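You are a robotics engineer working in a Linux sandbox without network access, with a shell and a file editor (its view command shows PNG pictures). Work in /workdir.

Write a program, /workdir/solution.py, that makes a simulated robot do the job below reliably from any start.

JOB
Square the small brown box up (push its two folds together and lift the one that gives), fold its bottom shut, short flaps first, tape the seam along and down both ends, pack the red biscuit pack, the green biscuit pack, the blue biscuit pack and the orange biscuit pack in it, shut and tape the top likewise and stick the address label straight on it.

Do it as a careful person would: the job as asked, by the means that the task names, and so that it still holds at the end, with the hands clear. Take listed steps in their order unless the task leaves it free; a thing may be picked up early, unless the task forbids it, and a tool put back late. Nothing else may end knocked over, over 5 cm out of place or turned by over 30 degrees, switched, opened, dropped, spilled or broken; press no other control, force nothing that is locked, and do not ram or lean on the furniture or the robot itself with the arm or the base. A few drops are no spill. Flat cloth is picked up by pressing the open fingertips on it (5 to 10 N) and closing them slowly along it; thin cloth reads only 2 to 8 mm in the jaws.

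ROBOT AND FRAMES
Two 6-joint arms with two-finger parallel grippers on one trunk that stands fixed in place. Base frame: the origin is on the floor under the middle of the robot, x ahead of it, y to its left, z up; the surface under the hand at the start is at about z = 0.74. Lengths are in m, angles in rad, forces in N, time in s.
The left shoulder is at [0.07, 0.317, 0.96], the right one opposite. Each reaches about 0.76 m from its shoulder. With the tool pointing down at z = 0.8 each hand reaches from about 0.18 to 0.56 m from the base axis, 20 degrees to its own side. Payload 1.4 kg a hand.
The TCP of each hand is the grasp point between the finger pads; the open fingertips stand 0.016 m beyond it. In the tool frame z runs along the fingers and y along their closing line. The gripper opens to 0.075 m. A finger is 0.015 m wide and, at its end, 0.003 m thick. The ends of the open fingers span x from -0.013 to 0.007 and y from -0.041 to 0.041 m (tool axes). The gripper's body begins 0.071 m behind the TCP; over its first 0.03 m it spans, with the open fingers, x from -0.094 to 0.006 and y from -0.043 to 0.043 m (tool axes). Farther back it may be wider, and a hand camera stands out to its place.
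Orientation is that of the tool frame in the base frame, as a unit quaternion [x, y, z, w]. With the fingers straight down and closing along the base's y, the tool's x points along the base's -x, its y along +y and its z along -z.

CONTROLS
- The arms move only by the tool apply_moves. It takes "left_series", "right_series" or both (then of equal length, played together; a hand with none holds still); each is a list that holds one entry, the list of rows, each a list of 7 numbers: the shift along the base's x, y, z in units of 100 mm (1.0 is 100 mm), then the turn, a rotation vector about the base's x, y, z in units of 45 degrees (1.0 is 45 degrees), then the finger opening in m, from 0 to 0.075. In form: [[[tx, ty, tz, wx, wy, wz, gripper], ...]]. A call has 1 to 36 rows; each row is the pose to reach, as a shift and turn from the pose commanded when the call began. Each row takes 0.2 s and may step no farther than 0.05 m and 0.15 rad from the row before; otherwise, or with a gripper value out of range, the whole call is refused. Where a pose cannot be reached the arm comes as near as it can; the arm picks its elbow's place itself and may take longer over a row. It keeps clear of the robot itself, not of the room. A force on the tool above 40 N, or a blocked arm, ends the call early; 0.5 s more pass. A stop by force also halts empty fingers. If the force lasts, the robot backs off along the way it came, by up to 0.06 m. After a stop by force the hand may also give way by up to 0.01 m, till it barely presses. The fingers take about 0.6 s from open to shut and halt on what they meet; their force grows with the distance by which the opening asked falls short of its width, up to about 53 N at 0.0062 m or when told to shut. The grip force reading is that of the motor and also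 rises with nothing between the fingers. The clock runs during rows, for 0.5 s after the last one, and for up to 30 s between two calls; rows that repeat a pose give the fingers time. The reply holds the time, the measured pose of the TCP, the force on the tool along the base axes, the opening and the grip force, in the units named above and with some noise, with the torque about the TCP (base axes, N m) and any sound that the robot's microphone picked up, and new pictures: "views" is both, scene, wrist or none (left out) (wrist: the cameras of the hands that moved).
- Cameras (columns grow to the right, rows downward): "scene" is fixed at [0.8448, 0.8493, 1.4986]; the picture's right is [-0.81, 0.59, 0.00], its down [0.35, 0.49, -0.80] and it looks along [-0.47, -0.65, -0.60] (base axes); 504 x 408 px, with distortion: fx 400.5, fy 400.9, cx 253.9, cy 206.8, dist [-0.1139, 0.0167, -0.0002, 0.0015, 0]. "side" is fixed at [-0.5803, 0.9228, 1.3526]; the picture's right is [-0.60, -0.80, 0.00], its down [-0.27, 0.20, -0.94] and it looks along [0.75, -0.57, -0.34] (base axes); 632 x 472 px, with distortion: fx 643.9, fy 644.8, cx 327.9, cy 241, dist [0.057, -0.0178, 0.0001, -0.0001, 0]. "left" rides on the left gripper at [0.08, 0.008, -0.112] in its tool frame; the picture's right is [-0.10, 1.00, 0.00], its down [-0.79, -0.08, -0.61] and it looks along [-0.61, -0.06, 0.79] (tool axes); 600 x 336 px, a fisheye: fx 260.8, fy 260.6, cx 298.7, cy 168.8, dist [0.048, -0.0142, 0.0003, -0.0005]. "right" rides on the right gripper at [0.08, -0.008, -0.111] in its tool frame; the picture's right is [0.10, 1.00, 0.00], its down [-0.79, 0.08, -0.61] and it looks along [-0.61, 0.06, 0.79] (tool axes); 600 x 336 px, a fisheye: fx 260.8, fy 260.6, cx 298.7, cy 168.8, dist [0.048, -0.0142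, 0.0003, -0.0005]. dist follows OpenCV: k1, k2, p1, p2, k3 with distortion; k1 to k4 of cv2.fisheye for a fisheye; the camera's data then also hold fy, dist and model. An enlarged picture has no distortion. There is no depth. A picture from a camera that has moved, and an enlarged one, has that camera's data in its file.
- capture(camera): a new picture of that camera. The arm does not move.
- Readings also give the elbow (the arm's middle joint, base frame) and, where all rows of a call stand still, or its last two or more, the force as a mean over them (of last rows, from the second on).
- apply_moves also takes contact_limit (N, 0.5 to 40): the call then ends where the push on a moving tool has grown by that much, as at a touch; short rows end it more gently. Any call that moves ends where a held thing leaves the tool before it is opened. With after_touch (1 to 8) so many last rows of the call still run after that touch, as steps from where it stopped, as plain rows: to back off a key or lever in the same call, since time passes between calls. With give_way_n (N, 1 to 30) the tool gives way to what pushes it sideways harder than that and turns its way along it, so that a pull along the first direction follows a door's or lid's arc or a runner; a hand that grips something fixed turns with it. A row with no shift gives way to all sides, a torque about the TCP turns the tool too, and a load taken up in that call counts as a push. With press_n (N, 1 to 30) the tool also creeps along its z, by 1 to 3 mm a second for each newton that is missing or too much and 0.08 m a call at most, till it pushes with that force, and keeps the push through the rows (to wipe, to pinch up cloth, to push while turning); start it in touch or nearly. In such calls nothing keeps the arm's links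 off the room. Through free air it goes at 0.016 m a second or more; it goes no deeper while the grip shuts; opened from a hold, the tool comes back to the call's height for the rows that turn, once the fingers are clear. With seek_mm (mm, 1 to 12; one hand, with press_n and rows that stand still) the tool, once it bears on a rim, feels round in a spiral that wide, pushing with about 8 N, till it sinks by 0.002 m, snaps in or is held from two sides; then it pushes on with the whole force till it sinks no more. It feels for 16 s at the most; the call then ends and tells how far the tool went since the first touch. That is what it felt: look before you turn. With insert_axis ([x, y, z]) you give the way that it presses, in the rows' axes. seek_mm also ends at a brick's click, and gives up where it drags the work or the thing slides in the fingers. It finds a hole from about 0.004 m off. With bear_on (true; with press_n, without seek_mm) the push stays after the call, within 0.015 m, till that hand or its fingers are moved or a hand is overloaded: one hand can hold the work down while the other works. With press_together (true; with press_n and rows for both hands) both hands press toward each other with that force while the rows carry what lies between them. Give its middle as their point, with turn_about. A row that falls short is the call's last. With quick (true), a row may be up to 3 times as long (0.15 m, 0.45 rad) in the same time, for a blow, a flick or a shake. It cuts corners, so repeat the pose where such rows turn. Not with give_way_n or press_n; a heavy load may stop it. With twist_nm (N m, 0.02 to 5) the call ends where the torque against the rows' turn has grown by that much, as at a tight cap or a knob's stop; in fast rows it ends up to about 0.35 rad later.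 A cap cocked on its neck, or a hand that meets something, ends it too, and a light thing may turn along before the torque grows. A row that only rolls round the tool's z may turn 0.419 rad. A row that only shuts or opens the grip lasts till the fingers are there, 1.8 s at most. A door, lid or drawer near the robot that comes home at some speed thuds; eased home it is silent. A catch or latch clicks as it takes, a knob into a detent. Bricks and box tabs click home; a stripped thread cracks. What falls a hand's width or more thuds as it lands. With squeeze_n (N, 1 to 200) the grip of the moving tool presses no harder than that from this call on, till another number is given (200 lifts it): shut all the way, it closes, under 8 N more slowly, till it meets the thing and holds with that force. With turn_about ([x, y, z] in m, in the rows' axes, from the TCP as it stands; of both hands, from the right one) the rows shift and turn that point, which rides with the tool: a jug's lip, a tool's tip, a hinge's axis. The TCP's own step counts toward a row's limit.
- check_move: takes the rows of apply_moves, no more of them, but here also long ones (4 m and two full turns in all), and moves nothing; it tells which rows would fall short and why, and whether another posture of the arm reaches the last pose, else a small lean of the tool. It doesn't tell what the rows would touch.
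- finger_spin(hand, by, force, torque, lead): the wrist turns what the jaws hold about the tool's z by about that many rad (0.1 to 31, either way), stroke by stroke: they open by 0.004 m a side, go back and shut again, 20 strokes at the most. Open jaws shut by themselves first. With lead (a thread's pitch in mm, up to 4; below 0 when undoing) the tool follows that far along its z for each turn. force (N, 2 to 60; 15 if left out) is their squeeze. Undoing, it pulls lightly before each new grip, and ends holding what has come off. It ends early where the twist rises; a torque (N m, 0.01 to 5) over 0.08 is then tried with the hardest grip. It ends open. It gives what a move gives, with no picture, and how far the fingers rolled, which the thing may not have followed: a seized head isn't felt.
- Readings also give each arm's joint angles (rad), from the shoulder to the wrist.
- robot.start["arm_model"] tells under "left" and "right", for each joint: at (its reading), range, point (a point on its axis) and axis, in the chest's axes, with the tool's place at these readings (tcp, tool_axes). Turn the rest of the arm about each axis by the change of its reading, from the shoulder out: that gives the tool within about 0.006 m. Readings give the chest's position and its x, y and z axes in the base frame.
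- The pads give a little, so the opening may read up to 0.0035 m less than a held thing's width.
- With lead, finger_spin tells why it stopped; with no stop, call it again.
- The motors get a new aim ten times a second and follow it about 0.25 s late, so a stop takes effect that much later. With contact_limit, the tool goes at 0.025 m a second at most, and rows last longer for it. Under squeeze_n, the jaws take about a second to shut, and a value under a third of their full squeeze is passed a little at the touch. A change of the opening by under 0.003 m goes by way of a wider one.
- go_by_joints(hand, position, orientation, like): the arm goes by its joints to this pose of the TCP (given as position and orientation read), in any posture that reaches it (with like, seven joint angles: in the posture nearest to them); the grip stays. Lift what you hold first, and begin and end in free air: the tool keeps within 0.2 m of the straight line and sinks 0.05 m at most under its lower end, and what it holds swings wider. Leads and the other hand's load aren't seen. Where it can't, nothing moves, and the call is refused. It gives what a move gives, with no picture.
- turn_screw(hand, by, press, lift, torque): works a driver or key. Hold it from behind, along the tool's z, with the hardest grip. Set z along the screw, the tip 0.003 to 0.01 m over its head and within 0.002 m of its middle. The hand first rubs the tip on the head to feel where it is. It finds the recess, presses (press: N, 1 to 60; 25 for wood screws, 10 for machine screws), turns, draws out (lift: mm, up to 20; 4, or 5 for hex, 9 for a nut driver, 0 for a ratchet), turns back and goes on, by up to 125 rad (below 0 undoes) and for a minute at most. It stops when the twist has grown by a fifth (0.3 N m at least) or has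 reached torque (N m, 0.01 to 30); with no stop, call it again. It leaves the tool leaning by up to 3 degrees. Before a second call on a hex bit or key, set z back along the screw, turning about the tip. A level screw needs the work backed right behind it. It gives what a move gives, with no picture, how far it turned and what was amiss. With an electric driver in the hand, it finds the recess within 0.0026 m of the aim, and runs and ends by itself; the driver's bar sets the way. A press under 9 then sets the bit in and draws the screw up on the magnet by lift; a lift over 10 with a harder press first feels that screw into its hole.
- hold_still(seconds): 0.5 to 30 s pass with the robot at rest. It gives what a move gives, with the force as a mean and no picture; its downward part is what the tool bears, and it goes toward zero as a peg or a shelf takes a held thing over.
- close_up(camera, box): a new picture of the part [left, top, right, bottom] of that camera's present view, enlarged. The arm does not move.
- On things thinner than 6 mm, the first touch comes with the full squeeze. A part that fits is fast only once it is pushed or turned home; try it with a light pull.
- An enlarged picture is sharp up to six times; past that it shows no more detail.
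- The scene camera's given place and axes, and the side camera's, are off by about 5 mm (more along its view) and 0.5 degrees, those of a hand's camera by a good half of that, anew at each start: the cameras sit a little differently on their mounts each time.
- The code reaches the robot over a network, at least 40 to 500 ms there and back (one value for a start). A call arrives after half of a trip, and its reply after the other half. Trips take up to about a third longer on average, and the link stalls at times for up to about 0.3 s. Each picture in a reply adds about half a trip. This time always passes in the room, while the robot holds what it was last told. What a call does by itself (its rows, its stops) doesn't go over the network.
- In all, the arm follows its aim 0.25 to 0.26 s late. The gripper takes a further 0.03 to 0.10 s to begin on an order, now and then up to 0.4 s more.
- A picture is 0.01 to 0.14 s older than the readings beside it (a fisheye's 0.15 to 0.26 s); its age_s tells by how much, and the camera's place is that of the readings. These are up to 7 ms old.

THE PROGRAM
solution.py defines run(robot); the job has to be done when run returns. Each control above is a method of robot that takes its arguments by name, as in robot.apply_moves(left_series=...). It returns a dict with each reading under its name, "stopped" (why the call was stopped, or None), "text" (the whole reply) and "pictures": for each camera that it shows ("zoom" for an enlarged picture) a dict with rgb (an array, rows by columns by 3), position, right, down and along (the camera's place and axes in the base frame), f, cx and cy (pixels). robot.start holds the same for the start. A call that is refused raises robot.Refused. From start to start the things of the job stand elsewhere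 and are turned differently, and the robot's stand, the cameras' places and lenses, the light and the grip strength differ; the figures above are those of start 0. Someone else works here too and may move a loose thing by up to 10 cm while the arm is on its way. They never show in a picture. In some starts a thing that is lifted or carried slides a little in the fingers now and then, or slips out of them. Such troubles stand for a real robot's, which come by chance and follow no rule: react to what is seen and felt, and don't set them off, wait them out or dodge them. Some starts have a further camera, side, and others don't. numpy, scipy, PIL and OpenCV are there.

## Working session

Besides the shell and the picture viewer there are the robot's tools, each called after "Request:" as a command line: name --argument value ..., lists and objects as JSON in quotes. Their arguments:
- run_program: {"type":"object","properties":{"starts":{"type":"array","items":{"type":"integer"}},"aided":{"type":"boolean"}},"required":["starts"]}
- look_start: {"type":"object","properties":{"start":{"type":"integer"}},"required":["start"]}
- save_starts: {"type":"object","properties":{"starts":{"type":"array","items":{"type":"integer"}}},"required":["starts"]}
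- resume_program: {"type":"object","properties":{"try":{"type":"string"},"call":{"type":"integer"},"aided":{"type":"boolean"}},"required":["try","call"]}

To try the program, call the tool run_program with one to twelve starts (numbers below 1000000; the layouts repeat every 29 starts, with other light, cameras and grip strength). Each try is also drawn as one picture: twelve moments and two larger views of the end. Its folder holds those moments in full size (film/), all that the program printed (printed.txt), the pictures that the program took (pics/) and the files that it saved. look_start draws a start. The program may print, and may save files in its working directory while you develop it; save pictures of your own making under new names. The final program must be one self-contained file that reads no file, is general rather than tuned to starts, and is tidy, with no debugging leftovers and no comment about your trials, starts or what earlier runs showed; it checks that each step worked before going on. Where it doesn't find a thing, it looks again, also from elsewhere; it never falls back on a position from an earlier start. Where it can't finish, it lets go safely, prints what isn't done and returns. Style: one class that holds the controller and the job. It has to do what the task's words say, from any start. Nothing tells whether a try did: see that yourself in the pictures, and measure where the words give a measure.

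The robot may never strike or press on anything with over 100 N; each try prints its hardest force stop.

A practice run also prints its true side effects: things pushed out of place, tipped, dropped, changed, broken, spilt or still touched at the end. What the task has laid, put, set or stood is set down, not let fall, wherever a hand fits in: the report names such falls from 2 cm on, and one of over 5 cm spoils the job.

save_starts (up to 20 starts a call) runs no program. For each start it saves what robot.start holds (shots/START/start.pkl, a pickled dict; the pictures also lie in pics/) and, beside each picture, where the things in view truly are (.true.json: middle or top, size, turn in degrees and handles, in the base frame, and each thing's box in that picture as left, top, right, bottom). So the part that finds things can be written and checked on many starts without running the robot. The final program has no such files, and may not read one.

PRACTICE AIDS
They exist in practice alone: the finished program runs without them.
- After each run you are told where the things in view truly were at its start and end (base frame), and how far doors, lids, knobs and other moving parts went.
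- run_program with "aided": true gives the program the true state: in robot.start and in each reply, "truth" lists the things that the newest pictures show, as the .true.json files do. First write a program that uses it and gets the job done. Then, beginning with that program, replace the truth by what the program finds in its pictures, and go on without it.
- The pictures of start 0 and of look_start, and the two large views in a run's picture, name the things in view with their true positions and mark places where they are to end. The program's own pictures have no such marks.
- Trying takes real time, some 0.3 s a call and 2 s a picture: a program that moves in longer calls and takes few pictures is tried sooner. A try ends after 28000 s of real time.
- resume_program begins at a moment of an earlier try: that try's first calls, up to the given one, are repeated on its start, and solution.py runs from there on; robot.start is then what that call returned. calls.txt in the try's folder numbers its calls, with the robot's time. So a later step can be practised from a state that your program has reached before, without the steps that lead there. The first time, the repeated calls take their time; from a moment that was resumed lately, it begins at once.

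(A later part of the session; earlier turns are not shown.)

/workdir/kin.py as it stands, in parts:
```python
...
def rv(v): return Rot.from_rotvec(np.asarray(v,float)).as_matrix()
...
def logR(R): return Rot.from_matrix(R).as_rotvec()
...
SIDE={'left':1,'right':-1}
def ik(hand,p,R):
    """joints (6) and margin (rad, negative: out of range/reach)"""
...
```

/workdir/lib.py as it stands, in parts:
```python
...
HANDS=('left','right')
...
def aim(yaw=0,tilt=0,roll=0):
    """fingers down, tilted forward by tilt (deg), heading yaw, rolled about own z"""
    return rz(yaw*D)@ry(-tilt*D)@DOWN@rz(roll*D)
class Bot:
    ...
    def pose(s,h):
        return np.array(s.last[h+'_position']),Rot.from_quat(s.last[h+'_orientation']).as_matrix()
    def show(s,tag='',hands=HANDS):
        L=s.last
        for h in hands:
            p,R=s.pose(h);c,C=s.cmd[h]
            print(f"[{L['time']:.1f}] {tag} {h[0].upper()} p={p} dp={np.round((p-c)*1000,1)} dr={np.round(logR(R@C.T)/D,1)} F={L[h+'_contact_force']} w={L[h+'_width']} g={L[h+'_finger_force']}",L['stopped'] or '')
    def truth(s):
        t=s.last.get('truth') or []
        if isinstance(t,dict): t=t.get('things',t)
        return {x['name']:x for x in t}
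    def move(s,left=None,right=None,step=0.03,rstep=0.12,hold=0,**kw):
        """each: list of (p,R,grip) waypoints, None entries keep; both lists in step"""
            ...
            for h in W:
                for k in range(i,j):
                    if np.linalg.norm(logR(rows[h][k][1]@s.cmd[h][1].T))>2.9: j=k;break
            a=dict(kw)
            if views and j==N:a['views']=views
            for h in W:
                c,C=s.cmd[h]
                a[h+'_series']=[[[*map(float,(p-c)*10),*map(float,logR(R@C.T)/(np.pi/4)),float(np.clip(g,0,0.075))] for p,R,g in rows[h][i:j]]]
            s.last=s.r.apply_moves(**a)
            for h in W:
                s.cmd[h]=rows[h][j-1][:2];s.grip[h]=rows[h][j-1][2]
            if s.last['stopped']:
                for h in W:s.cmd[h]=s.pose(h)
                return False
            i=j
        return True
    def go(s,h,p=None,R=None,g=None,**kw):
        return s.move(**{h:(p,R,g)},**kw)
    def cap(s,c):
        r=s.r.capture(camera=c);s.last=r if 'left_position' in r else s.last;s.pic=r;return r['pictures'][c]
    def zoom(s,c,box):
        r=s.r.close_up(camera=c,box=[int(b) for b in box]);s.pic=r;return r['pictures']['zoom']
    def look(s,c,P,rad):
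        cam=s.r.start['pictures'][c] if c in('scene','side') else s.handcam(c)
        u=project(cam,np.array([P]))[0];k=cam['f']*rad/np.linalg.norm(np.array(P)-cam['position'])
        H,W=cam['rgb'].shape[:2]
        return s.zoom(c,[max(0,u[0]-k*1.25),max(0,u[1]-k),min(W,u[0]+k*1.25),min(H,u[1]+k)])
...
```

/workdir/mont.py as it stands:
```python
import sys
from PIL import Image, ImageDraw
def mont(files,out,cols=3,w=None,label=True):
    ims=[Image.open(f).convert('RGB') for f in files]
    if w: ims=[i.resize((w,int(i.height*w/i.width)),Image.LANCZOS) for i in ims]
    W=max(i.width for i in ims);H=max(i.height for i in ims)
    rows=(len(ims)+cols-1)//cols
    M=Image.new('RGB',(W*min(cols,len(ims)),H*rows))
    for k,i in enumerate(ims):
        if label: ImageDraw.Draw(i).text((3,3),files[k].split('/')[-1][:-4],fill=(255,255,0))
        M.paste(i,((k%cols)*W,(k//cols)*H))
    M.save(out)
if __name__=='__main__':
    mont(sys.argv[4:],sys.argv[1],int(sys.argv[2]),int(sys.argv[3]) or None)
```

```bash
cd /workdir; cut -c1-400 runs/003_start8/printed.txt | head -70; ls runs/003_start8/pics/*.png; python3 mont.py pics/a.png 3 0 runs/003_start8/pics/00[1-7]*.png
```

```text
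/workdir/runs/003_start8 True ['.link', 'solution.py', 'printed.txt', 'pics']
dict_keys(['stopped', 'text', 'time', 'left_position', 'left_orientation', 'left_contact_force', 'left_ft_torque', 'left_width', 'left_finger_force', 'left_joint angles', 'left_elbow', 'right_position', 'right_orientation', 'right_contact_force', 'right_ft_torque', 'right_width', 'right_finger_force', 'right_joint angles', 'right_elbow', 'chest position', 'chest axes', 'truth', 'pictures', 'arm_mo
[1.3] a L p=[0.1706 0.5301 0.9844] dp=[ 0.1 -0.1  0. ] dr=[-0.   0.  -0.1] F=[0.4, 0.3, 0.4] w=0.075 g=0.1 
[1.3] a R p=[ 0.2964 -0.2853  0.9302] dp=[-3.6 -5.3  0.2] dr=[-0.1  1.8  1.6] F=[5.2, 0.3, 1.0] w=0.075 g=0.0 
time: 1.3
left_position: [0.1706, 0.5301, 0.9844]
left_orientation: [-0.004, 1.0, 0.0, -0.005]
left_contact_force: [0.4, 0.3, 0.4]
left_ft_torque: [0.0, 0.0, -0.02]
left_width: 0.075
left_finger_force: 0.1
left_joint angles: [-0.976, 0.026, 0.0, 1.784, 1.339, 1.58, -0.965]
left_elbow: [0.0748, 0.3219, 1.2242]
right_position: [0.2964, -0.2853, 0.9302]
right_orientation: [-0.014, 1.0, -0.001, -0.016]
right_contact_force: [5.2, 0.3, 1.0]
right_ft_torque: [-0.1, 0.05, 0.09]
right_width: 0.075
right_finger_force: 0.0
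right_joint angles: [0.058, 0.084, 0.0, 1.943, 1.147, 1.573, 0.03]
right_elbow: [0.102, -0.2978, 1.223]
right joints allow a turn about the tool's z of: [2.094, -2.269]
chest position: [0.0001, 0.0001, 0.9601]
chest axes: [[1.0, 0.0, 0.0], [0.0, 1.0, 0.0], [0.0, 0.0, 1.0]]
2.72 times; it has an f, cx and cy of its own
[3.9] b L p=[0.1707 0.5301 0.9844] dp=[ 0.2 -0.1  0. ] dr=[-0.   0.  -0.1] F=[-0.4, -0.1, 0.5] w=0.075 g=0.2 
[3.9] b R p=[ 0.4707 -0.2031  0.8613] dp=[-9.3 -3.1  1.3] dr=[0.3 1.2 0.6] F=[-5.9, -2.5, -0.9] w=0.075 g=0.1 
[5.8] c L p=[0.1707 0.53   0.9844] dp=[ 0.2 -0.2  0. ] dr=[-0.   0.  -0.1] F=[0.1, 0.2, -0.1] w=0.075 g=0.1 
[5.8] c R p=[ 0.5824 -0.2398  0.866 ] dp=[2.4 0.2 6. ] dr=[-0.3 -1.4 -0.6] F=[-16.1, -1.4, -3.2] w=0.075 g=0.1 
[7.4] d L p=[0.1707 0.53   0.9844] dp=[ 0.2 -0.2  0. ] dr=[-0.   0.  -0.1] F=[0.4, -0.1, -0.1] w=0.075 g=0.2 
[7.4] d R p=[ 0.6123 -0.2702  0.8597] dp=[-7.7 -0.2 -0.3] dr=[-0.1  2.  -1.1] F=[8.0, 0.7, 1.3] w=0.075 g=0.1 
[{'name': 'small brown box', 'centre': [0.526, 0.084, 0.742], 'size': [0.22, 0.096, 0.004], 'yaw': -96.0, 'tilt': 0, 'foot_top_z': [0.74, 0.743]}, {'name': 'red biscuit pack', 'centre': [0.442, 0.579, 0.767], 'size': [0.098, 0.05, 0.038], 'yaw': -62.0, 'tilt': 0, 'foot_top_z': [0.748, 0.786]}, {'name': 'small brown box inside', 'top': [0.484, 0.088, 0.818], 'size': [0.208, 0.138], 'yaw': -96.0}, {
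runs/003_start8/pics/000_left.png
runs/003_start8/pics/000_right.png
runs/003_start8/pics/000_scene.png
runs/003_start8/pics/000_side.png
runs/003_start8/pics/001_right.png
runs/003_start8/pics/002_zoom.png
runs/003_start8/pics/003_right.png
runs/003_start8/pics/004_right.png
runs/003_start8/pics/006_zoom.png
runs/003_start8/pics/007_right.png
runs/003_start8/pics/008_zoom.png
```

View /workdir/pics/a.png

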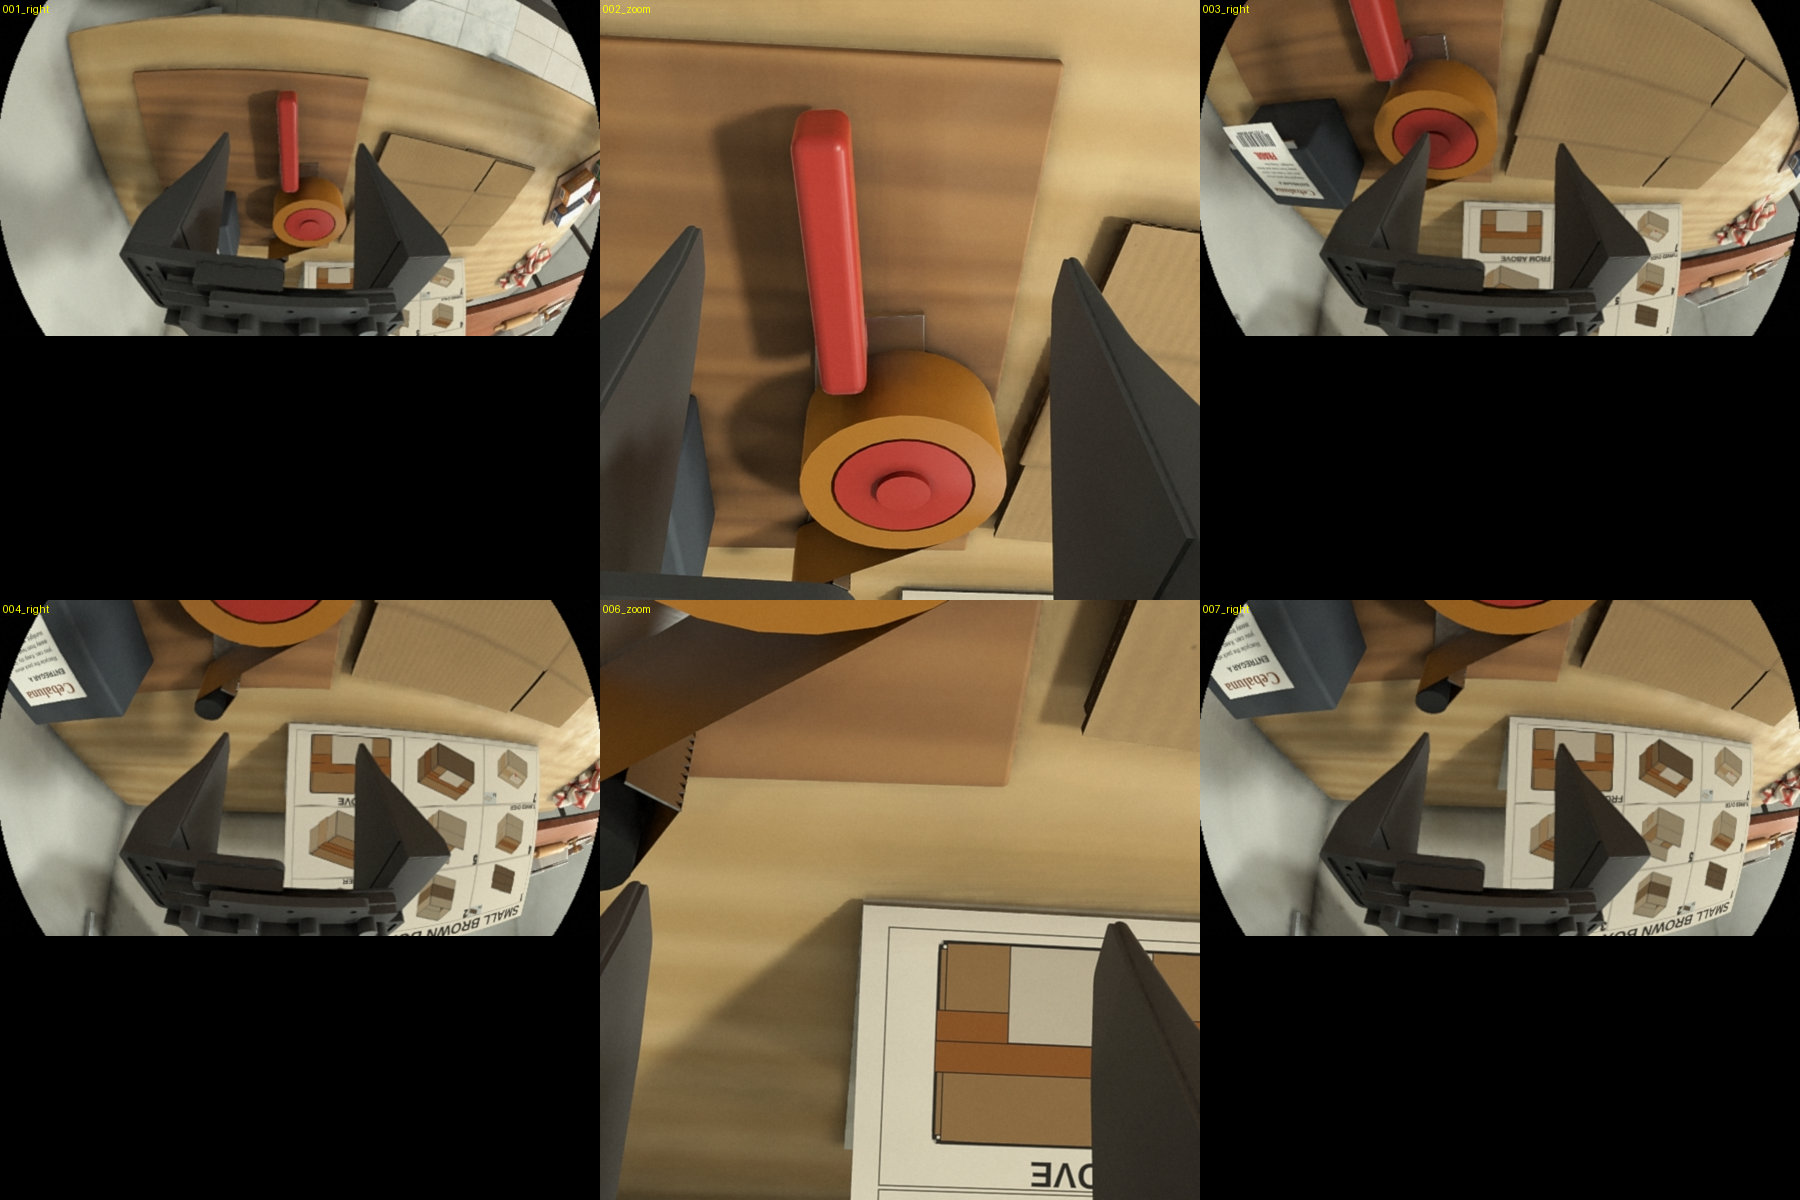

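```bash
cd /workdir; cat >> lib.py <<'E'
import builtins
_log=open('log.txt','a',buffering=1)
def print(*a,**k): builtins.print(*a,**k,file=_log)
E
cat > solution.py <<'E'
import sys,os
sys.path.insert(0,'/workdir')
from lib import *
def run(robot):
    b=Bot(robot)
    # start 8: handle centre (0.384,-0.297,0.777), yaw ~ +1
    b.look('scene',[0.6,-0.27,0.78],0.08)
    b.look('side',[0.6,-0.27,0.78],0.08)
    b.go('right',[0.42,-0.297,0.86],aim(0,0),g=0.06,views='wrist');b.show('a',['right'])
    b.go('right',[0.42,-0.297,0.777],step=0.015,views='wrist');b.show('a',['right'])
    b.go('right',g=0,hold=4,views='wrist');b.show('grip',['right'])
    b.go('right',[0.42,-0.297,0.90],step=0.015,views='both');b.show('up',['right'])
    b.look('side',[0.5,-0.27,0.9],0.15)
    b.go('right',[0.30,-0.15,0.92],aim(70,0),step=0.02,views='both');b.show('turn',['right'])
    b.move(left=[([0.2,0.4,1.05],aim(-30,0)),([0.31,0.17,0.98],aim(-60,0))],views='wrist');b.show('look')
    b.zoom('left',[200,0,400,200])
E
```

```text
(no output)
```

Request:
run_program --starts '[8]'

```text
start 8: the program ran to its end; ended at 16 s after 10 calls; force stops 0; side effects: tape gun is still touched; picture: runs/004_start8/film.png
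truly, at the start (base frame, m): small brown box middle [0.526, 0.084, 0.742], turned -96.0 degrees; red biscuit pack middle [0.442, 0.579, 0.767], turned -62.0 degrees; small brown box inside top [0.484, 0.088, 0.818], turned -96.0 degrees; green biscuit pack middle [0.361, 0.528, 0.767], turned -59.0 degrees; blue biscuit pack middle [0.519, 0.458, 0.767], turned -56.0 degrees; orange biscuit pack middle [0.439, 0.406, 0.767], turned -53.0 degrees; address label middle [0.523, -0.432, 0.823], turned -89.0 degrees; tape board middle [0.477, -0.353, 0.744], turned -89.0 degrees; red tape gun middle [0.475, -0.271, 0.777], turned 6.0 degrees; label feeder middle [0.549, -0.432, 0.785], turned -89.0 degrees; pack board middle [0.44, 0.493, 0.744], turned -147.0 degrees; small brown box right bottom flap middle [0.424, -0.092, 0.744], turned to -0.0 degrees (shut 90.0, open 0.0); small brown box back bottom flap middle [0.424, -0.056, 0.751], turned to 0.0 degrees (shut 90.0, open 0.0); small brown box right wall middle [0.506, -0.101, 0.744], turned to 2.0 degrees (shut 90.0, open 0.0); small brown box back wall middle [0.51, -0.065, 0.751], turned to 178.0 degrees (shut 90.0, open 0.0)
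truly, at the end (base frame, m): small brown box middle [0.526, 0.084, 0.742], turned -96.0 degrees; red biscuit pack middle [0.442, 0.579, 0.767], turned -62.0 degrees; small brown box inside top [0.484, 0.088, 0.818], turned -96.0 degrees; green biscuit pack middle [0.361, 0.528, 0.767], turned -59.0 degrees; blue biscuit pack middle [0.519, 0.458, 0.767], turned -56.0 degrees; orange biscuit pack middle [0.439, 0.406, 0.767], turned -53.0 degrees; address label middle [0.523, -0.432, 0.823], turned -89.0 degrees; red tape gun middle [0.3, -0.096, 0.897], turned 66.0 degrees; small brown box right bottom flap middle [0.424, -0.092, 0.744], turned to -0.0 degrees (shut 90.0, open 0.0); small brown box back bottom flap middle [0.424, -0.056, 0.751], turned to 0.0 degrees (shut 90.0, open 0.0); small brown box right wall middle [0.506, -0.101, 0.744], turned to 2.0 degrees (shut 90.0, open 0.0); small brown box back wall middle [0.51, -0.065, 0.751], turned to 178.0 degrees (shut 90.0, open 0.0); tape board middle [0.477, -0.353, 0.744], turned -89.0 degrees; small brown box front bottom flap middle [0.44, 0.093, 0.742], turned to 0.0 degrees (shut 90.0, open 0.0); small brown box right top flap middle [0.588, -0.109, 0.744], turned to -0.0 degrees (shut 90.0, open 0.0); small brown box back top flap middle [0.596, -0.075, 0.751], turned to 0.0 degrees (shut 90.0, open 0.0)
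truly, parts that move: small brown box right bottom flap turns from 90 (shut) to 0 (open) degrees: -0 at the start, -0 to -0 on the way, -0 at the end; small brown box back bottom flap turns from 90 (shut) to 0 (open) degrees: 0 at the start, 0 to 0 on the way, 0 at the end; small brown box right wall turns from 90 (shut) to 0 (open) degrees: 2 at the start, 2 to 2 on the way, 2 at the end; small brown box back wall turns from 90 (shut) to 0 (open) degrees: 178 at the start, 178 to 178 on the way, 178 at the end; small brown box back top flap turns from 90 (shut) to 0 (open) degrees: 0 at the start, 0 to 0 on the way, 0 at the end; small brown box right top flap turns from 90 (shut) to 0 (open) degrees: -0 at the start, -0 to -0 on the way, -0 at the end; small brown box front bottom flap turns from 90 (shut) to 0 (open) degrees: 0 at the start, 0 to 0 on the way, 0 at the end
```

```bash
cd /workdir; cat runs/004_start8/log.txt; python3 mont.py pics/a.png 4 480 $(ls runs/004_start8/pics/*.png | grep -v 000_)
```

```text
[2.8] a R p=[ 0.413  -0.3016  0.8628] dp=[-7.  -4.6  2.8] dr=[-0.2  1.   0.2] F=[-6.8, -0.8, -0.7] w=0.06 g=0.0 
[4.9] a R p=[ 0.4218 -0.301   0.7863] dp=[ 1.8 -4.   9.3] dr=[-0.2 -0.5  0.2] F=[0.2, -0.6, 2.7] w=0.06 g=0.1 
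[7.1] grip R p=[ 0.4254 -0.2994  0.7852] dp=[ 5.4 -2.4  8.2] dr=[-0.3 -1.3  0. ] F=[-0.7, 0.4, 3.5] w=0.0218 g=57.8 
[10.0] up R p=[ 0.4073 -0.2997  0.8781] dp=[-12.7  -2.7 -21.9] dr=[-0.3  4.2  0. ] F=[-1.5, -0.3, -8.4] w=0.0218 g=58.4 
[13.6] turn R p=[ 0.2982 -0.1541  0.9108] dp=[-1.8 -4.1 -9.2] dr=[-1.7  1.8 -1.9] F=[4.9, 4.5, -2.0] w=0.0218 g=57.8 
  !! margin left -0.096 [-0.4128 -0.2545  1.7644  1.6317  1.5708 -0.9364]
[15.4] look L p=[0.194  0.4466 1.0288] dp=[-116.   276.6   48.8] dr=[ 0.4 -0.7 40.5] F=[2.9, 3.6, 2.3] w=0.075 g=0.1 
[15.4] look R p=[ 0.2979 -0.1537  0.9108] dp=[-2.1 -3.7 -9.2] dr=[-1.7  1.9 -0.8] F=[5.6, 4.4, -2.9] w=0.0218 g=58.3 
```

View /workdir/pics/a.png

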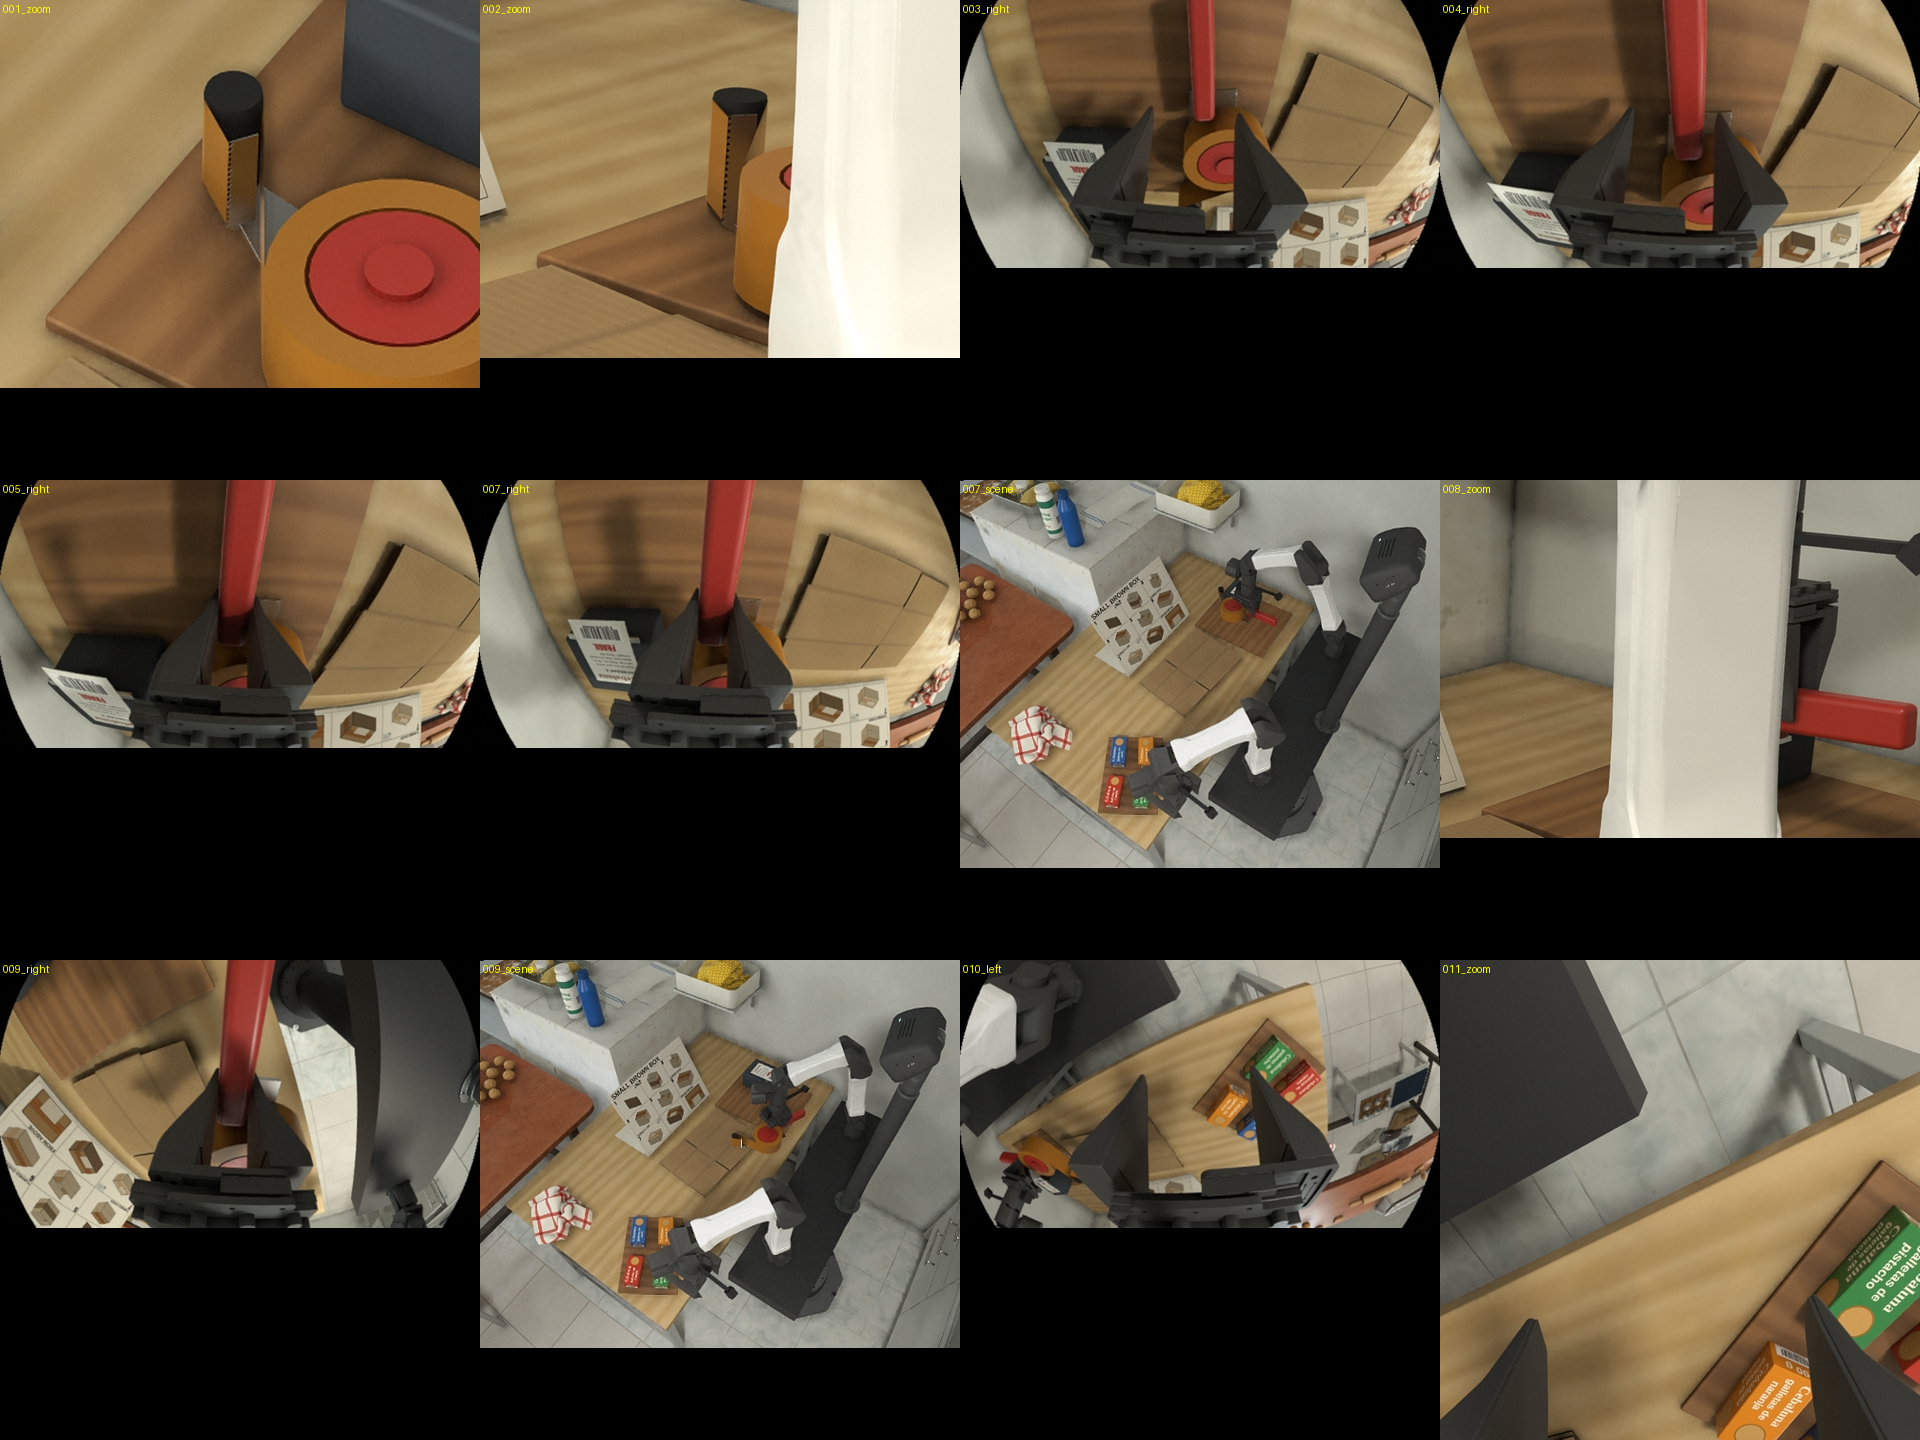

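```bash
cd /workdir; python3 - <<'E'
s=open('lib.py').read()
s=s.replace("""            s.last=s.r.apply_moves(**a)
            for h in W:
                s.cmd[h]=rows[h][j-1][:2];s.grip[h]=rows[h][j-1][2]
            if s.last['stopped']:
""","""            s.last=s.r.apply_moves(**a)
            extra=[l for l in s.last['text'].split('\\n') if not l.startswith(('time','left_','right_','chest','left joints','right joints'))]
            if extra: print('  TEXT',extra)
            for h in W:
                s.cmd[h]=rows[h][j-1][:2];s.grip[h]=rows[h][j-1][2]
                L=s.last
                with open('joints.jsonl','a') as f: f.write(json.dumps(dict(h=h,t=L['time'],qc=ik(h,*s.cmd[h])[0].tolist(),q=np.delete(L[h+'_joint angles'],2).tolist(),p=L[h+'_position'],o=L[h+'_orientation'],F=L[h+'_contact_force'],T=L[h+'_ft_torque'],odd=bool(extra)))+'\\n')
            if s.last['stopped'] or any('short' in l for l in extra):
""")
s=s.replace("""    def go(s,h,""","""    def settle(s,n=2,tol=0.002,**T):
        for i in range(n):
            M={}
            for h,(p,R) in T.items():
                q,Q=s.pose(h);c,C=s.cmd[h]
                if np.linalg.norm(p-q)>tol or np.linalg.norm(logR(R@Q.T))>1*D: M[h]=(c+0.8*(p-q),rv(0.8*logR(R@Q.T))@C)
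            if not M:break
            s.move(**M)
    def angles(s,tag=''):
        t=s.truth()
        print('   ',tag,{n[16:].replace(' flap','').replace('bottom','B').replace('top','T'):v['now'] for n,v in t.items() if 'now' in v},[ (v['centre'],v['yaw'],v['tilt']) for n,v in t.items() if n=='small brown box'])
    def go(s,h,""")
open('lib.py','w').write(s)
E
cat > solution.py <<'E'
import sys,os
sys.path.insert(0,'/workdir')
from lib import *
def run(robot):
    b=Bot(robot)
    x=0.444
    RL=aim(-90,35);RR=aim(90,10)
    print(ik('left',[x,0.18,0.76],RL),ik('right',[x,-0.22,0.76],RR))
    b.move(left=[([0.3,0.4,0.95],aim(-30,10)),([x,0.20,0.83],RL)],right=[([0.35,-0.15,0.95],aim(45,10)),([x,-0.235,0.83],RR)],views='both');b.show('a')
    b.settle(left=(np.array([x,0.20,0.83]),RL),right=(np.array([x,-0.235,0.83]),RR));b.show('settled')
    b.move(left=([x,0.195,0.745],RL),right=([x,-0.228,0.745],RR),step=0.015,views='both');b.show('down')
    b.look('scene',[x,-0.02,0.8],0.22)
    b.move(left=([x,0.165,0.745],RL),right=([x,-0.195,0.748],RR),step=0.01,views='both');b.show('touch');b.angles()
    for a in (10,20,35,50,70,90):
        p=np.array([x,-0.055-0.15*np.cos(a*D)+0.015,0.745+0.15*np.sin(a*D)])
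        b.go('right',p,RR,step=0.01);b.show(str(a));b.look('scene',[x,-0.02,0.8],0.22);b.last=b.pic if 'left_position' in b.pic else dict(b.last,truth=b.pic['truth']);b.angles()
    b.go('right',b.cmd['right'][0]+[0,-0.08,0.05],step=0.01);b.look('scene',[x,-0.02,0.8],0.22);b.last=dict(b.last,truth=b.pic['truth']);b.angles('released')
E
cat > v.sh <<'E'
#!/bin/bash
# v.sh [glob] [cols] [width]: log + montage of the newest run
r=$(ls -d /workdir/runs/* | tail -1); echo $r
cat $r/log.txt 2>/dev/null | cut -c1-260; tail -5 $r/printed.txt
python3 /workdir/mont.py /workdir/pics/a.png ${2:-4} ${3:-420} $(ls $r/pics/*${1}*.png | grep -v /000_)
E
chmod +x v.sh
```

```text
(no output)
```

Request:
run_program --starts '[1]' --aided true

```text
start 1: the program ran to its end; ended at 23 s after 20 calls; force stops 0; side effects: order carton left is still touched; picture: runs/005_start1/film.png
truly, at the start (base frame, m): small brown box middle [0.444, 0.055, 0.742], turned -90.0 degrees; red biscuit pack middle [0.437, 0.325, 0.767], turned 93.0 degrees; small brown box inside top [0.402, 0.055, 0.818], turned -90.0 degrees; green biscuit pack middle [0.532, 0.337, 0.767], turned 96.0 degrees; blue biscuit pack middle [0.418, 0.467, 0.767], turned 99.0 degrees; orange biscuit pack middle [0.513, 0.48, 0.767], turned 102.0 degrees; address label middle [0.5, -0.485, 0.823], turned -90.0 degrees; small brown box back bottom flap middle [0.358, -0.095, 0.751], turned to 0.0 degrees (shut 90.0, open 0.0); small brown box right bottom flap middle [0.362, -0.13, 0.744], turned to -0.0 degrees (shut 90.0, open 0.0); small brown box front bottom flap middle [0.358, 0.055, 0.742], turned to 0.0 degrees (shut 90.0, open 0.0); small brown box left bottom flap middle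 [0.362, 0.09, 0.748], turned to 0.0 degrees (shut 90.0, open 0.0); small brown box back wall middle [0.445, -0.095, 0.751], turned to 178.0 degrees (shut 90.0, open 0.0); small brown box left wall middle [0.444, 0.09, 0.748], turned to 2.0 degrees (shut 90.0, open 0.0); small brown box back top flap middle [0.531, -0.095, 0.751], turned to 0.0 degrees (shut 90.0, open 0.0); small brown box front top flap middle [0.531, 0.055, 0.742], turned to 0.0 degrees (shut 90.0, open 0.0); small brown box left top flap middle [0.527, 0.09, 0.748], turned to 0.0 degrees (shut 90.0, open 0.0)
truly, at the end (base frame, m): small brown box middle [0.44, 0.073, 0.742], turned -90.0 degrees; red biscuit pack middle [0.437, 0.325, 0.767], turned 93.0 degrees; small brown box inside top [0.398, 0.074, 0.818], turned -90.0 degrees; green biscuit pack middle [0.532, 0.337, 0.767], turned 96.0 degrees; blue biscuit pack middle [0.418, 0.467, 0.767], turned 99.0 degrees; orange biscuit pack middle [0.513, 0.48, 0.767], turned 102.0 degrees; address label middle [0.5, -0.485, 0.823], turned -90.0 degrees; small brown box left wall middle [0.44, 0.109, 0.748], turned to 2.0 degrees (shut 90.0, open 0.0); small brown box left top flap middle [0.523, 0.108, 0.748], turned to 0.0 degrees (shut 90.0, open 0.0); small brown box left bottom flap middle [0.358, 0.109, 0.748], turned to 0.0 degrees (shut 90.0, open 0.0); small brown box front top flap middle [0.527, 0.073, 0.742], turned to 0.0 degrees (shut 90.0, open 0.0); small brown box front bottom flap middle [0.354, 0.074, 0.742], turned to 0.0 degrees (shut 90.0, open 0.0); small brown box back wall middle [0.44, -0.077, 0.751], turned to 178.0 degrees (shut 90.0, open 0.0); small brown box right wall middle [0.44, -0.112, 0.744], turned to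 2.0 degrees (shut 90.0, open 0.0); small brown box right top flap middle [0.522, -0.112, 0.744], turned to -0.0 degrees (shut 90.0, open 0.0); small brown box back top flap middle [0.526, -0.077, 0.751], turned to 0.0 degrees (shut 90.0, open 0.0)
truly, parts that move: small brown box back bottom flap turns from 90 (shut) to 0 (open) degrees: 0 at the start, 0 to 0 on the way, 0 at the end; small brown box right bottom flap turns from 90 (shut) to 0 (open) degrees: -0 at the start, -0 to -0 on the way, -0 at the end; small brown box front bottom flap turns from 90 (shut) to 0 (open) degrees: 0 at the start, 0 to 0 on the way, 0 at the end; small brown box left bottom flap turns from 90 (shut) to 0 (open) degrees: 0 at the start, 0 to 0 on the way, 0 at the end; small brown box back wall turns from 90 (shut) to 0 (open) degrees: 178 at the start, 178 to 178 on the way, 178 at the end; small brown box left wall turns from 90 (shut) to 0 (open) degrees: 2 at the start, 2 to 2 on the way, 2 at the end; small brown box back top flap turns from 90 (shut) to 0 (open) degrees: 0 at the start, 0 to 0 on the way, 0 at the end; small brown box front top flap turns from 90 (shut) to 0 (open) degrees: 0 at the start, 0 to 0 on the way, 0 at the end
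```

```bash
cd /workdir; ./v.sh zoom 4 400
```

```text
/workdir/runs/005_start1
(array([ 0.1565,  0.7044,  1.8257,  0.5028,  0.9685, -1.3805]), np.float64(0.6790140897061681)) (array([ 0.2411,  0.7134,  1.7556,  0.6305,  1.4014, -1.3261]), np.float64(0.7334108470904055))
[4.0] a L p=[0.4369 0.2064 0.8303] dp=[-7.1  6.4  0.3] dr=[1.6 1.3 2.1] F=[-6.8, 0.8, 0.1] w=0.075 g=0.0 
[4.0] a R p=[ 0.4355 -0.2366  0.8332] dp=[-8.5 -1.6  3.2] dr=[-0.9  0.7 -2.2] F=[-7.8, -1.1, -0.1] w=0.075 g=0.1 
[6.0] settled L p=[0.4454 0.1993 0.8313] dp=[-4.3  4.4  1.5] dr=[0.6 0.4 0.9] F=[-8.5, 0.4, 0.7] w=0.075 g=0.3 
[6.0] settled R p=[ 0.4459 -0.2343  0.8303] dp=[-4.3 -0.   3.6] dr=[-0.8 -0.   0.4] F=[-9.0, -0.7, -0.4] w=0.075 g=0.1 
[7.8] down L p=[0.4479 0.1961 0.7586] dp=[ 3.9  1.1 13.6] dr=[-0.6 -0.7 -0.5] F=[-0.9, 2.1, 7.3] w=0.0747 g=0.0 
[7.8] down R p=[ 0.4485 -0.2301  0.7611] dp=[ 4.5 -2.1 16.1] dr=[ 0.1 -0.6  0.1] F=[-0.7, -1.5, 7.6] w=0.0747 g=0.1 
[9.6] touch L p=[0.4483 0.1899 0.7591] dp=[ 4.3 24.9 14.1] dr=[2.6 0.5 2.6] F=[-4.1, 8.8, 12.1] w=0.0747 g=0.1 
[9.6] touch R p=[ 0.4482 -0.2163  0.7607] dp=[  4.2 -21.3  12.7] dr=[-3.5 -1.5 -1.5] F=[-7.4, -5.6, 6.8] w=0.075 g=0.1 
     {'right wall': 2.0, 'left wall': 2.0, 'right B': -0.0, 'back wall': 178.0, 'left T': 0.0, 'left B': 0.0, 'back T': 0.0, 'back B': 0.0} [([0.444, 0.055, 0.742], -90.0, 0)]
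[11.0] 10 L p=[0.4483 0.1896 0.7592] dp=[ 4.3 24.6 14.2] dr=[2.8 0.6 3. ] F=[-3.6, 8.1, 11.5] w=0.0747 g=0.1 
[11.0] 10 R p=[ 0.4406 -0.1954  0.7646] dp=[-3.4 -7.7 -6.4] dr=[-1.2  0.3 -0.1] F=[-2.7, -2.1, -0.9] w=0.075 g=0.1 
     {'left wall': 2.0, 'right wall': 2.0, 'left T': 0.0, 'left B': 0.0, 'back wall': 178.0, 'right B': -0.0, 'front T': 0.0, 'back T': 0.0} [([0.44, 0.073, 0.742], -90.0, 0)]
[12.4] 20 L p=[0.4483 0.1895 0.7592] dp=[ 4.3 24.5 14.2] dr=[2.9 0.5 3. ] F=[-4.7, 9.7, 11.1] w=0.0747 g=0.1 
[12.4] 20 R p=[ 0.4395 -0.1875  0.7839] dp=[ -4.5  -6.5 -12.4] dr=[-1.   1.2  0.2] F=[0.5, -1.6, -3.7] w=0.075 g=0.1 
     {'left wall': 2.0, 'right wall': 2.0, 'left T': 0.0, 'back wall': 178.0, 'right B': -0.0, 'left B': 0.0, 'front T': 0.0, 'back T': 0.0} [([0.44, 0.073, 0.742], -90.0, 0)]
[14.1] 35 L p=[0.4483 0.1895 0.7592] dp=[ 4.3 24.5 14.2] dr=[2.9 0.5 3. ] F=[-3.8, 7.8, 10.3] w=0.0747 g=0.1 
[14.1] 35 R p=[ 0.4401 -0.1682  0.8164] dp=[ -3.9  -5.3 -14.6] dr=[-0.9  1.3  0.4] F=[0.1, -0.1, -3.3] w=0.075 g=0.0 
     {'left wall': 2.0, 'right wall': 2.0, 'left T': 0.0, 'back wall': 178.0, 'left B': 0.0, 'right B': -0.0, 'back T': 0.0, 'front T': 0.0, 'back B': 0.0} [([0.44, 0.073, 0.742], -90.0, 0)]
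[15.7] 50 L p=[0.4483 0.1895 0.7592] dp=[ 4.3 24.5 14.2] dr=[3.  0.6 3. ] F=[-3.8, 8.1, 11.8] w=0.0747 g=0.0 
[15.7] 50 R p=[ 0.4422 -0.1412  0.8459] dp=[ -1.8  -4.8 -14. ] dr=[-0.7  1.1  0.5] F=[-0.2, -1.2, -3.5] w=0.075 g=0.0 
     {'left wall': 2.0, 'right wall': 2.0, 'left T': 0.0, 'back wall': 178.0, 'left B': 0.0, 'right B': -0.0, 'back T': 0.0, 'front T': 0.0, 'back B': 0.0} [([0.44, 0.073, 0.742], -90.0, 0)]
[17.7] 70 L p=[0.4483 0.1895 0.7592] dp=[ 4.3 24.5 14.2] dr=[3.1 0.6 3.1] F=[-4.2, 9.0, 10.9] w=0.0747 g=0.1 
[17.7] 70 R p=[ 0.4459 -0.0926  0.8906] dp=[ 1.9 -1.3  4.6] dr=[ 0.7 -1.   0.6] F=[-9.2, -5.5, -2.1] w=0.075 g=0.0 
     {'left wall': 2.0, 'left T': 0.0, 'left B': 0.0, 'back wall': 178.0, 'right wall': 2.0, 'front T': 0.0, 'front B': 0.0, 'back T': 0.0, 'back B': 0.0} [([0.44, 0.073, 0.742], -90.0, 0)]
[19.7] 90 L p=[0.4483 0.1895 0.7592] dp=[ 4.3 24.5 14.2] dr=[3.1 0.6 3.1] F=[-3.1, 8.7, 11.5] w=0.0747 g=0.1 
[19.7] 90 R p=[ 0.4452 -0.0402  0.9008] dp=[ 1.2 -0.2  5.8] dr=[ 1.2 -0.7  0.6] F=[-9.3, -6.0, -1.8] w=0.075 g=0.0 
     {'left wall': 2.0, 'left T': 0.0, 'left B': 0.0, 'front T': 0.0, 'back wall': 178.0, 'front B': 0.0, 'right wall': 2.0, 'back T': 0.0, 'back B': 0.0} [([0.44, 0.073, 0.742], -90.0, 0)]
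    released {'left wall': 2.0, 'left T': 0.0, 'left B': 0.0, 'front T': 0.0, 'front B': 0.0, 'back wall': 178.0, 'right wall': 2.0, 'back T': 0.0, 'right B': -0.0} [([0.44, 0.073, 0.742], -90.0, 0)]
```

View /workdir/pics/a.png

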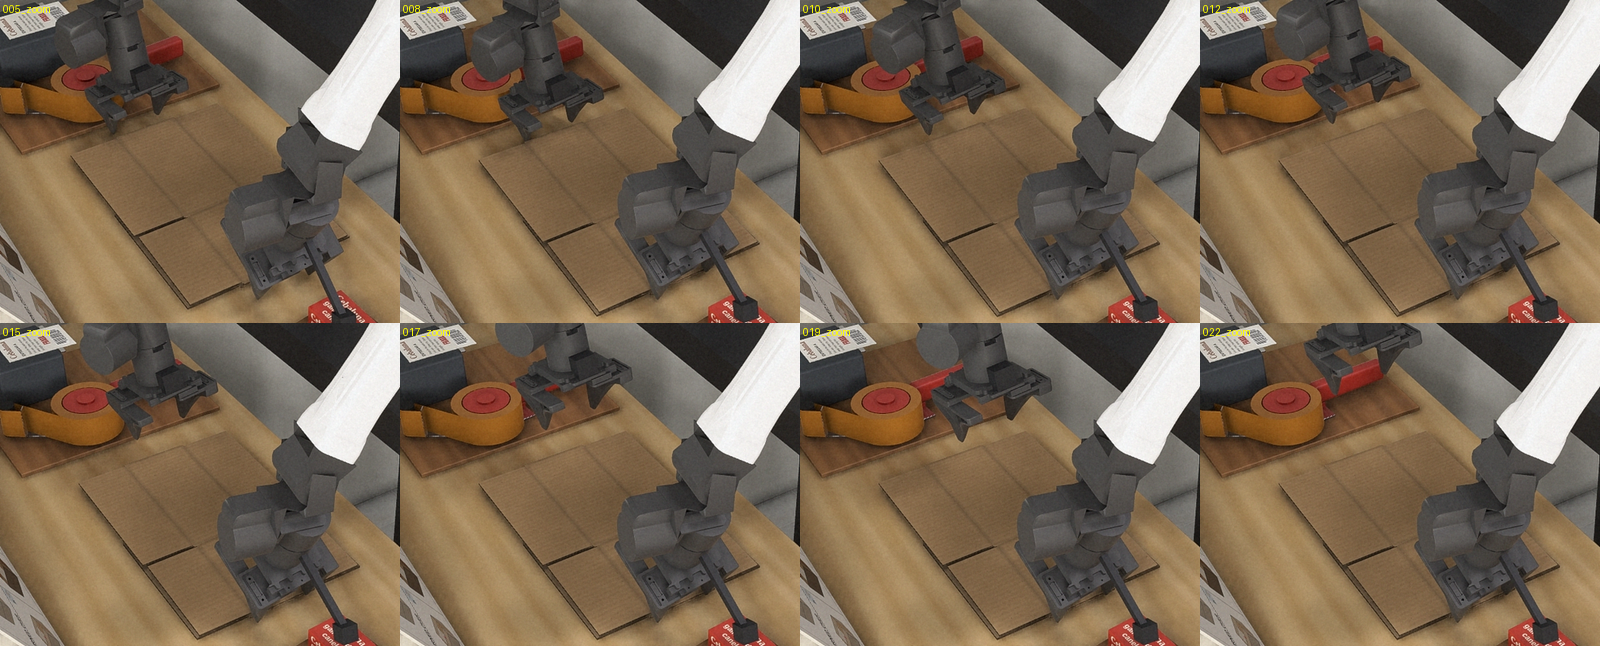

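```bash
cd /workdir; cat > solution.py <<'E'
import sys,os
sys.path.insert(0,'/workdir')
from lib import *
def run(robot):
    b=Bot(robot)
    rng=np.random.default_rng(1)
    park={'left':([0.22,0.5,0.97],aim(20,0)),'right':([0.28,-0.4,0.97],aim(0,0))}
    b.move(**park)
    for h in HANDS:
        s=SIDE[h];n=0
        while n<14:
            yaw=rng.uniform(-70,70)-s*35;tilt=rng.uniform(-5,35);R=aim(yaw,tilt,rng.uniform(-15,15))
            look=R@np.array([-0.45,0,0.89]);d=rng.uniform(0.25,0.38)
            cam=np.array([0.43,-0.0,0.75])+np.r_[rng.uniform(-.04,.04,2),0]-look*d
            p=cam-R@[0.08,0,-0.112]
            if ik(h,p,R)[1]<0.15 or p[2]<0.83 or p[0]<0.22: continue
            c,C=b.cmd[h]
            if min(ik(h,c+f*(p-c),rv(f*logR(R@C.T))@C)[1] for f in np.linspace(0,1,10))<0.05: continue
            b.go(h,p,R,hold=2);b.show('',[h]);b.cap(h);n+=1
            with open('poses.jsonl','a') as f: f.write(json.dumps(dict(h=h,p=b.last[h+'_position'],o=b.last[h+'_orientation'],q=b.last[h+'_joint angles'],truth=b.pic['truth']))+'\n')
        b.go(h,*park[h])
E
```

```text
(no output)
```

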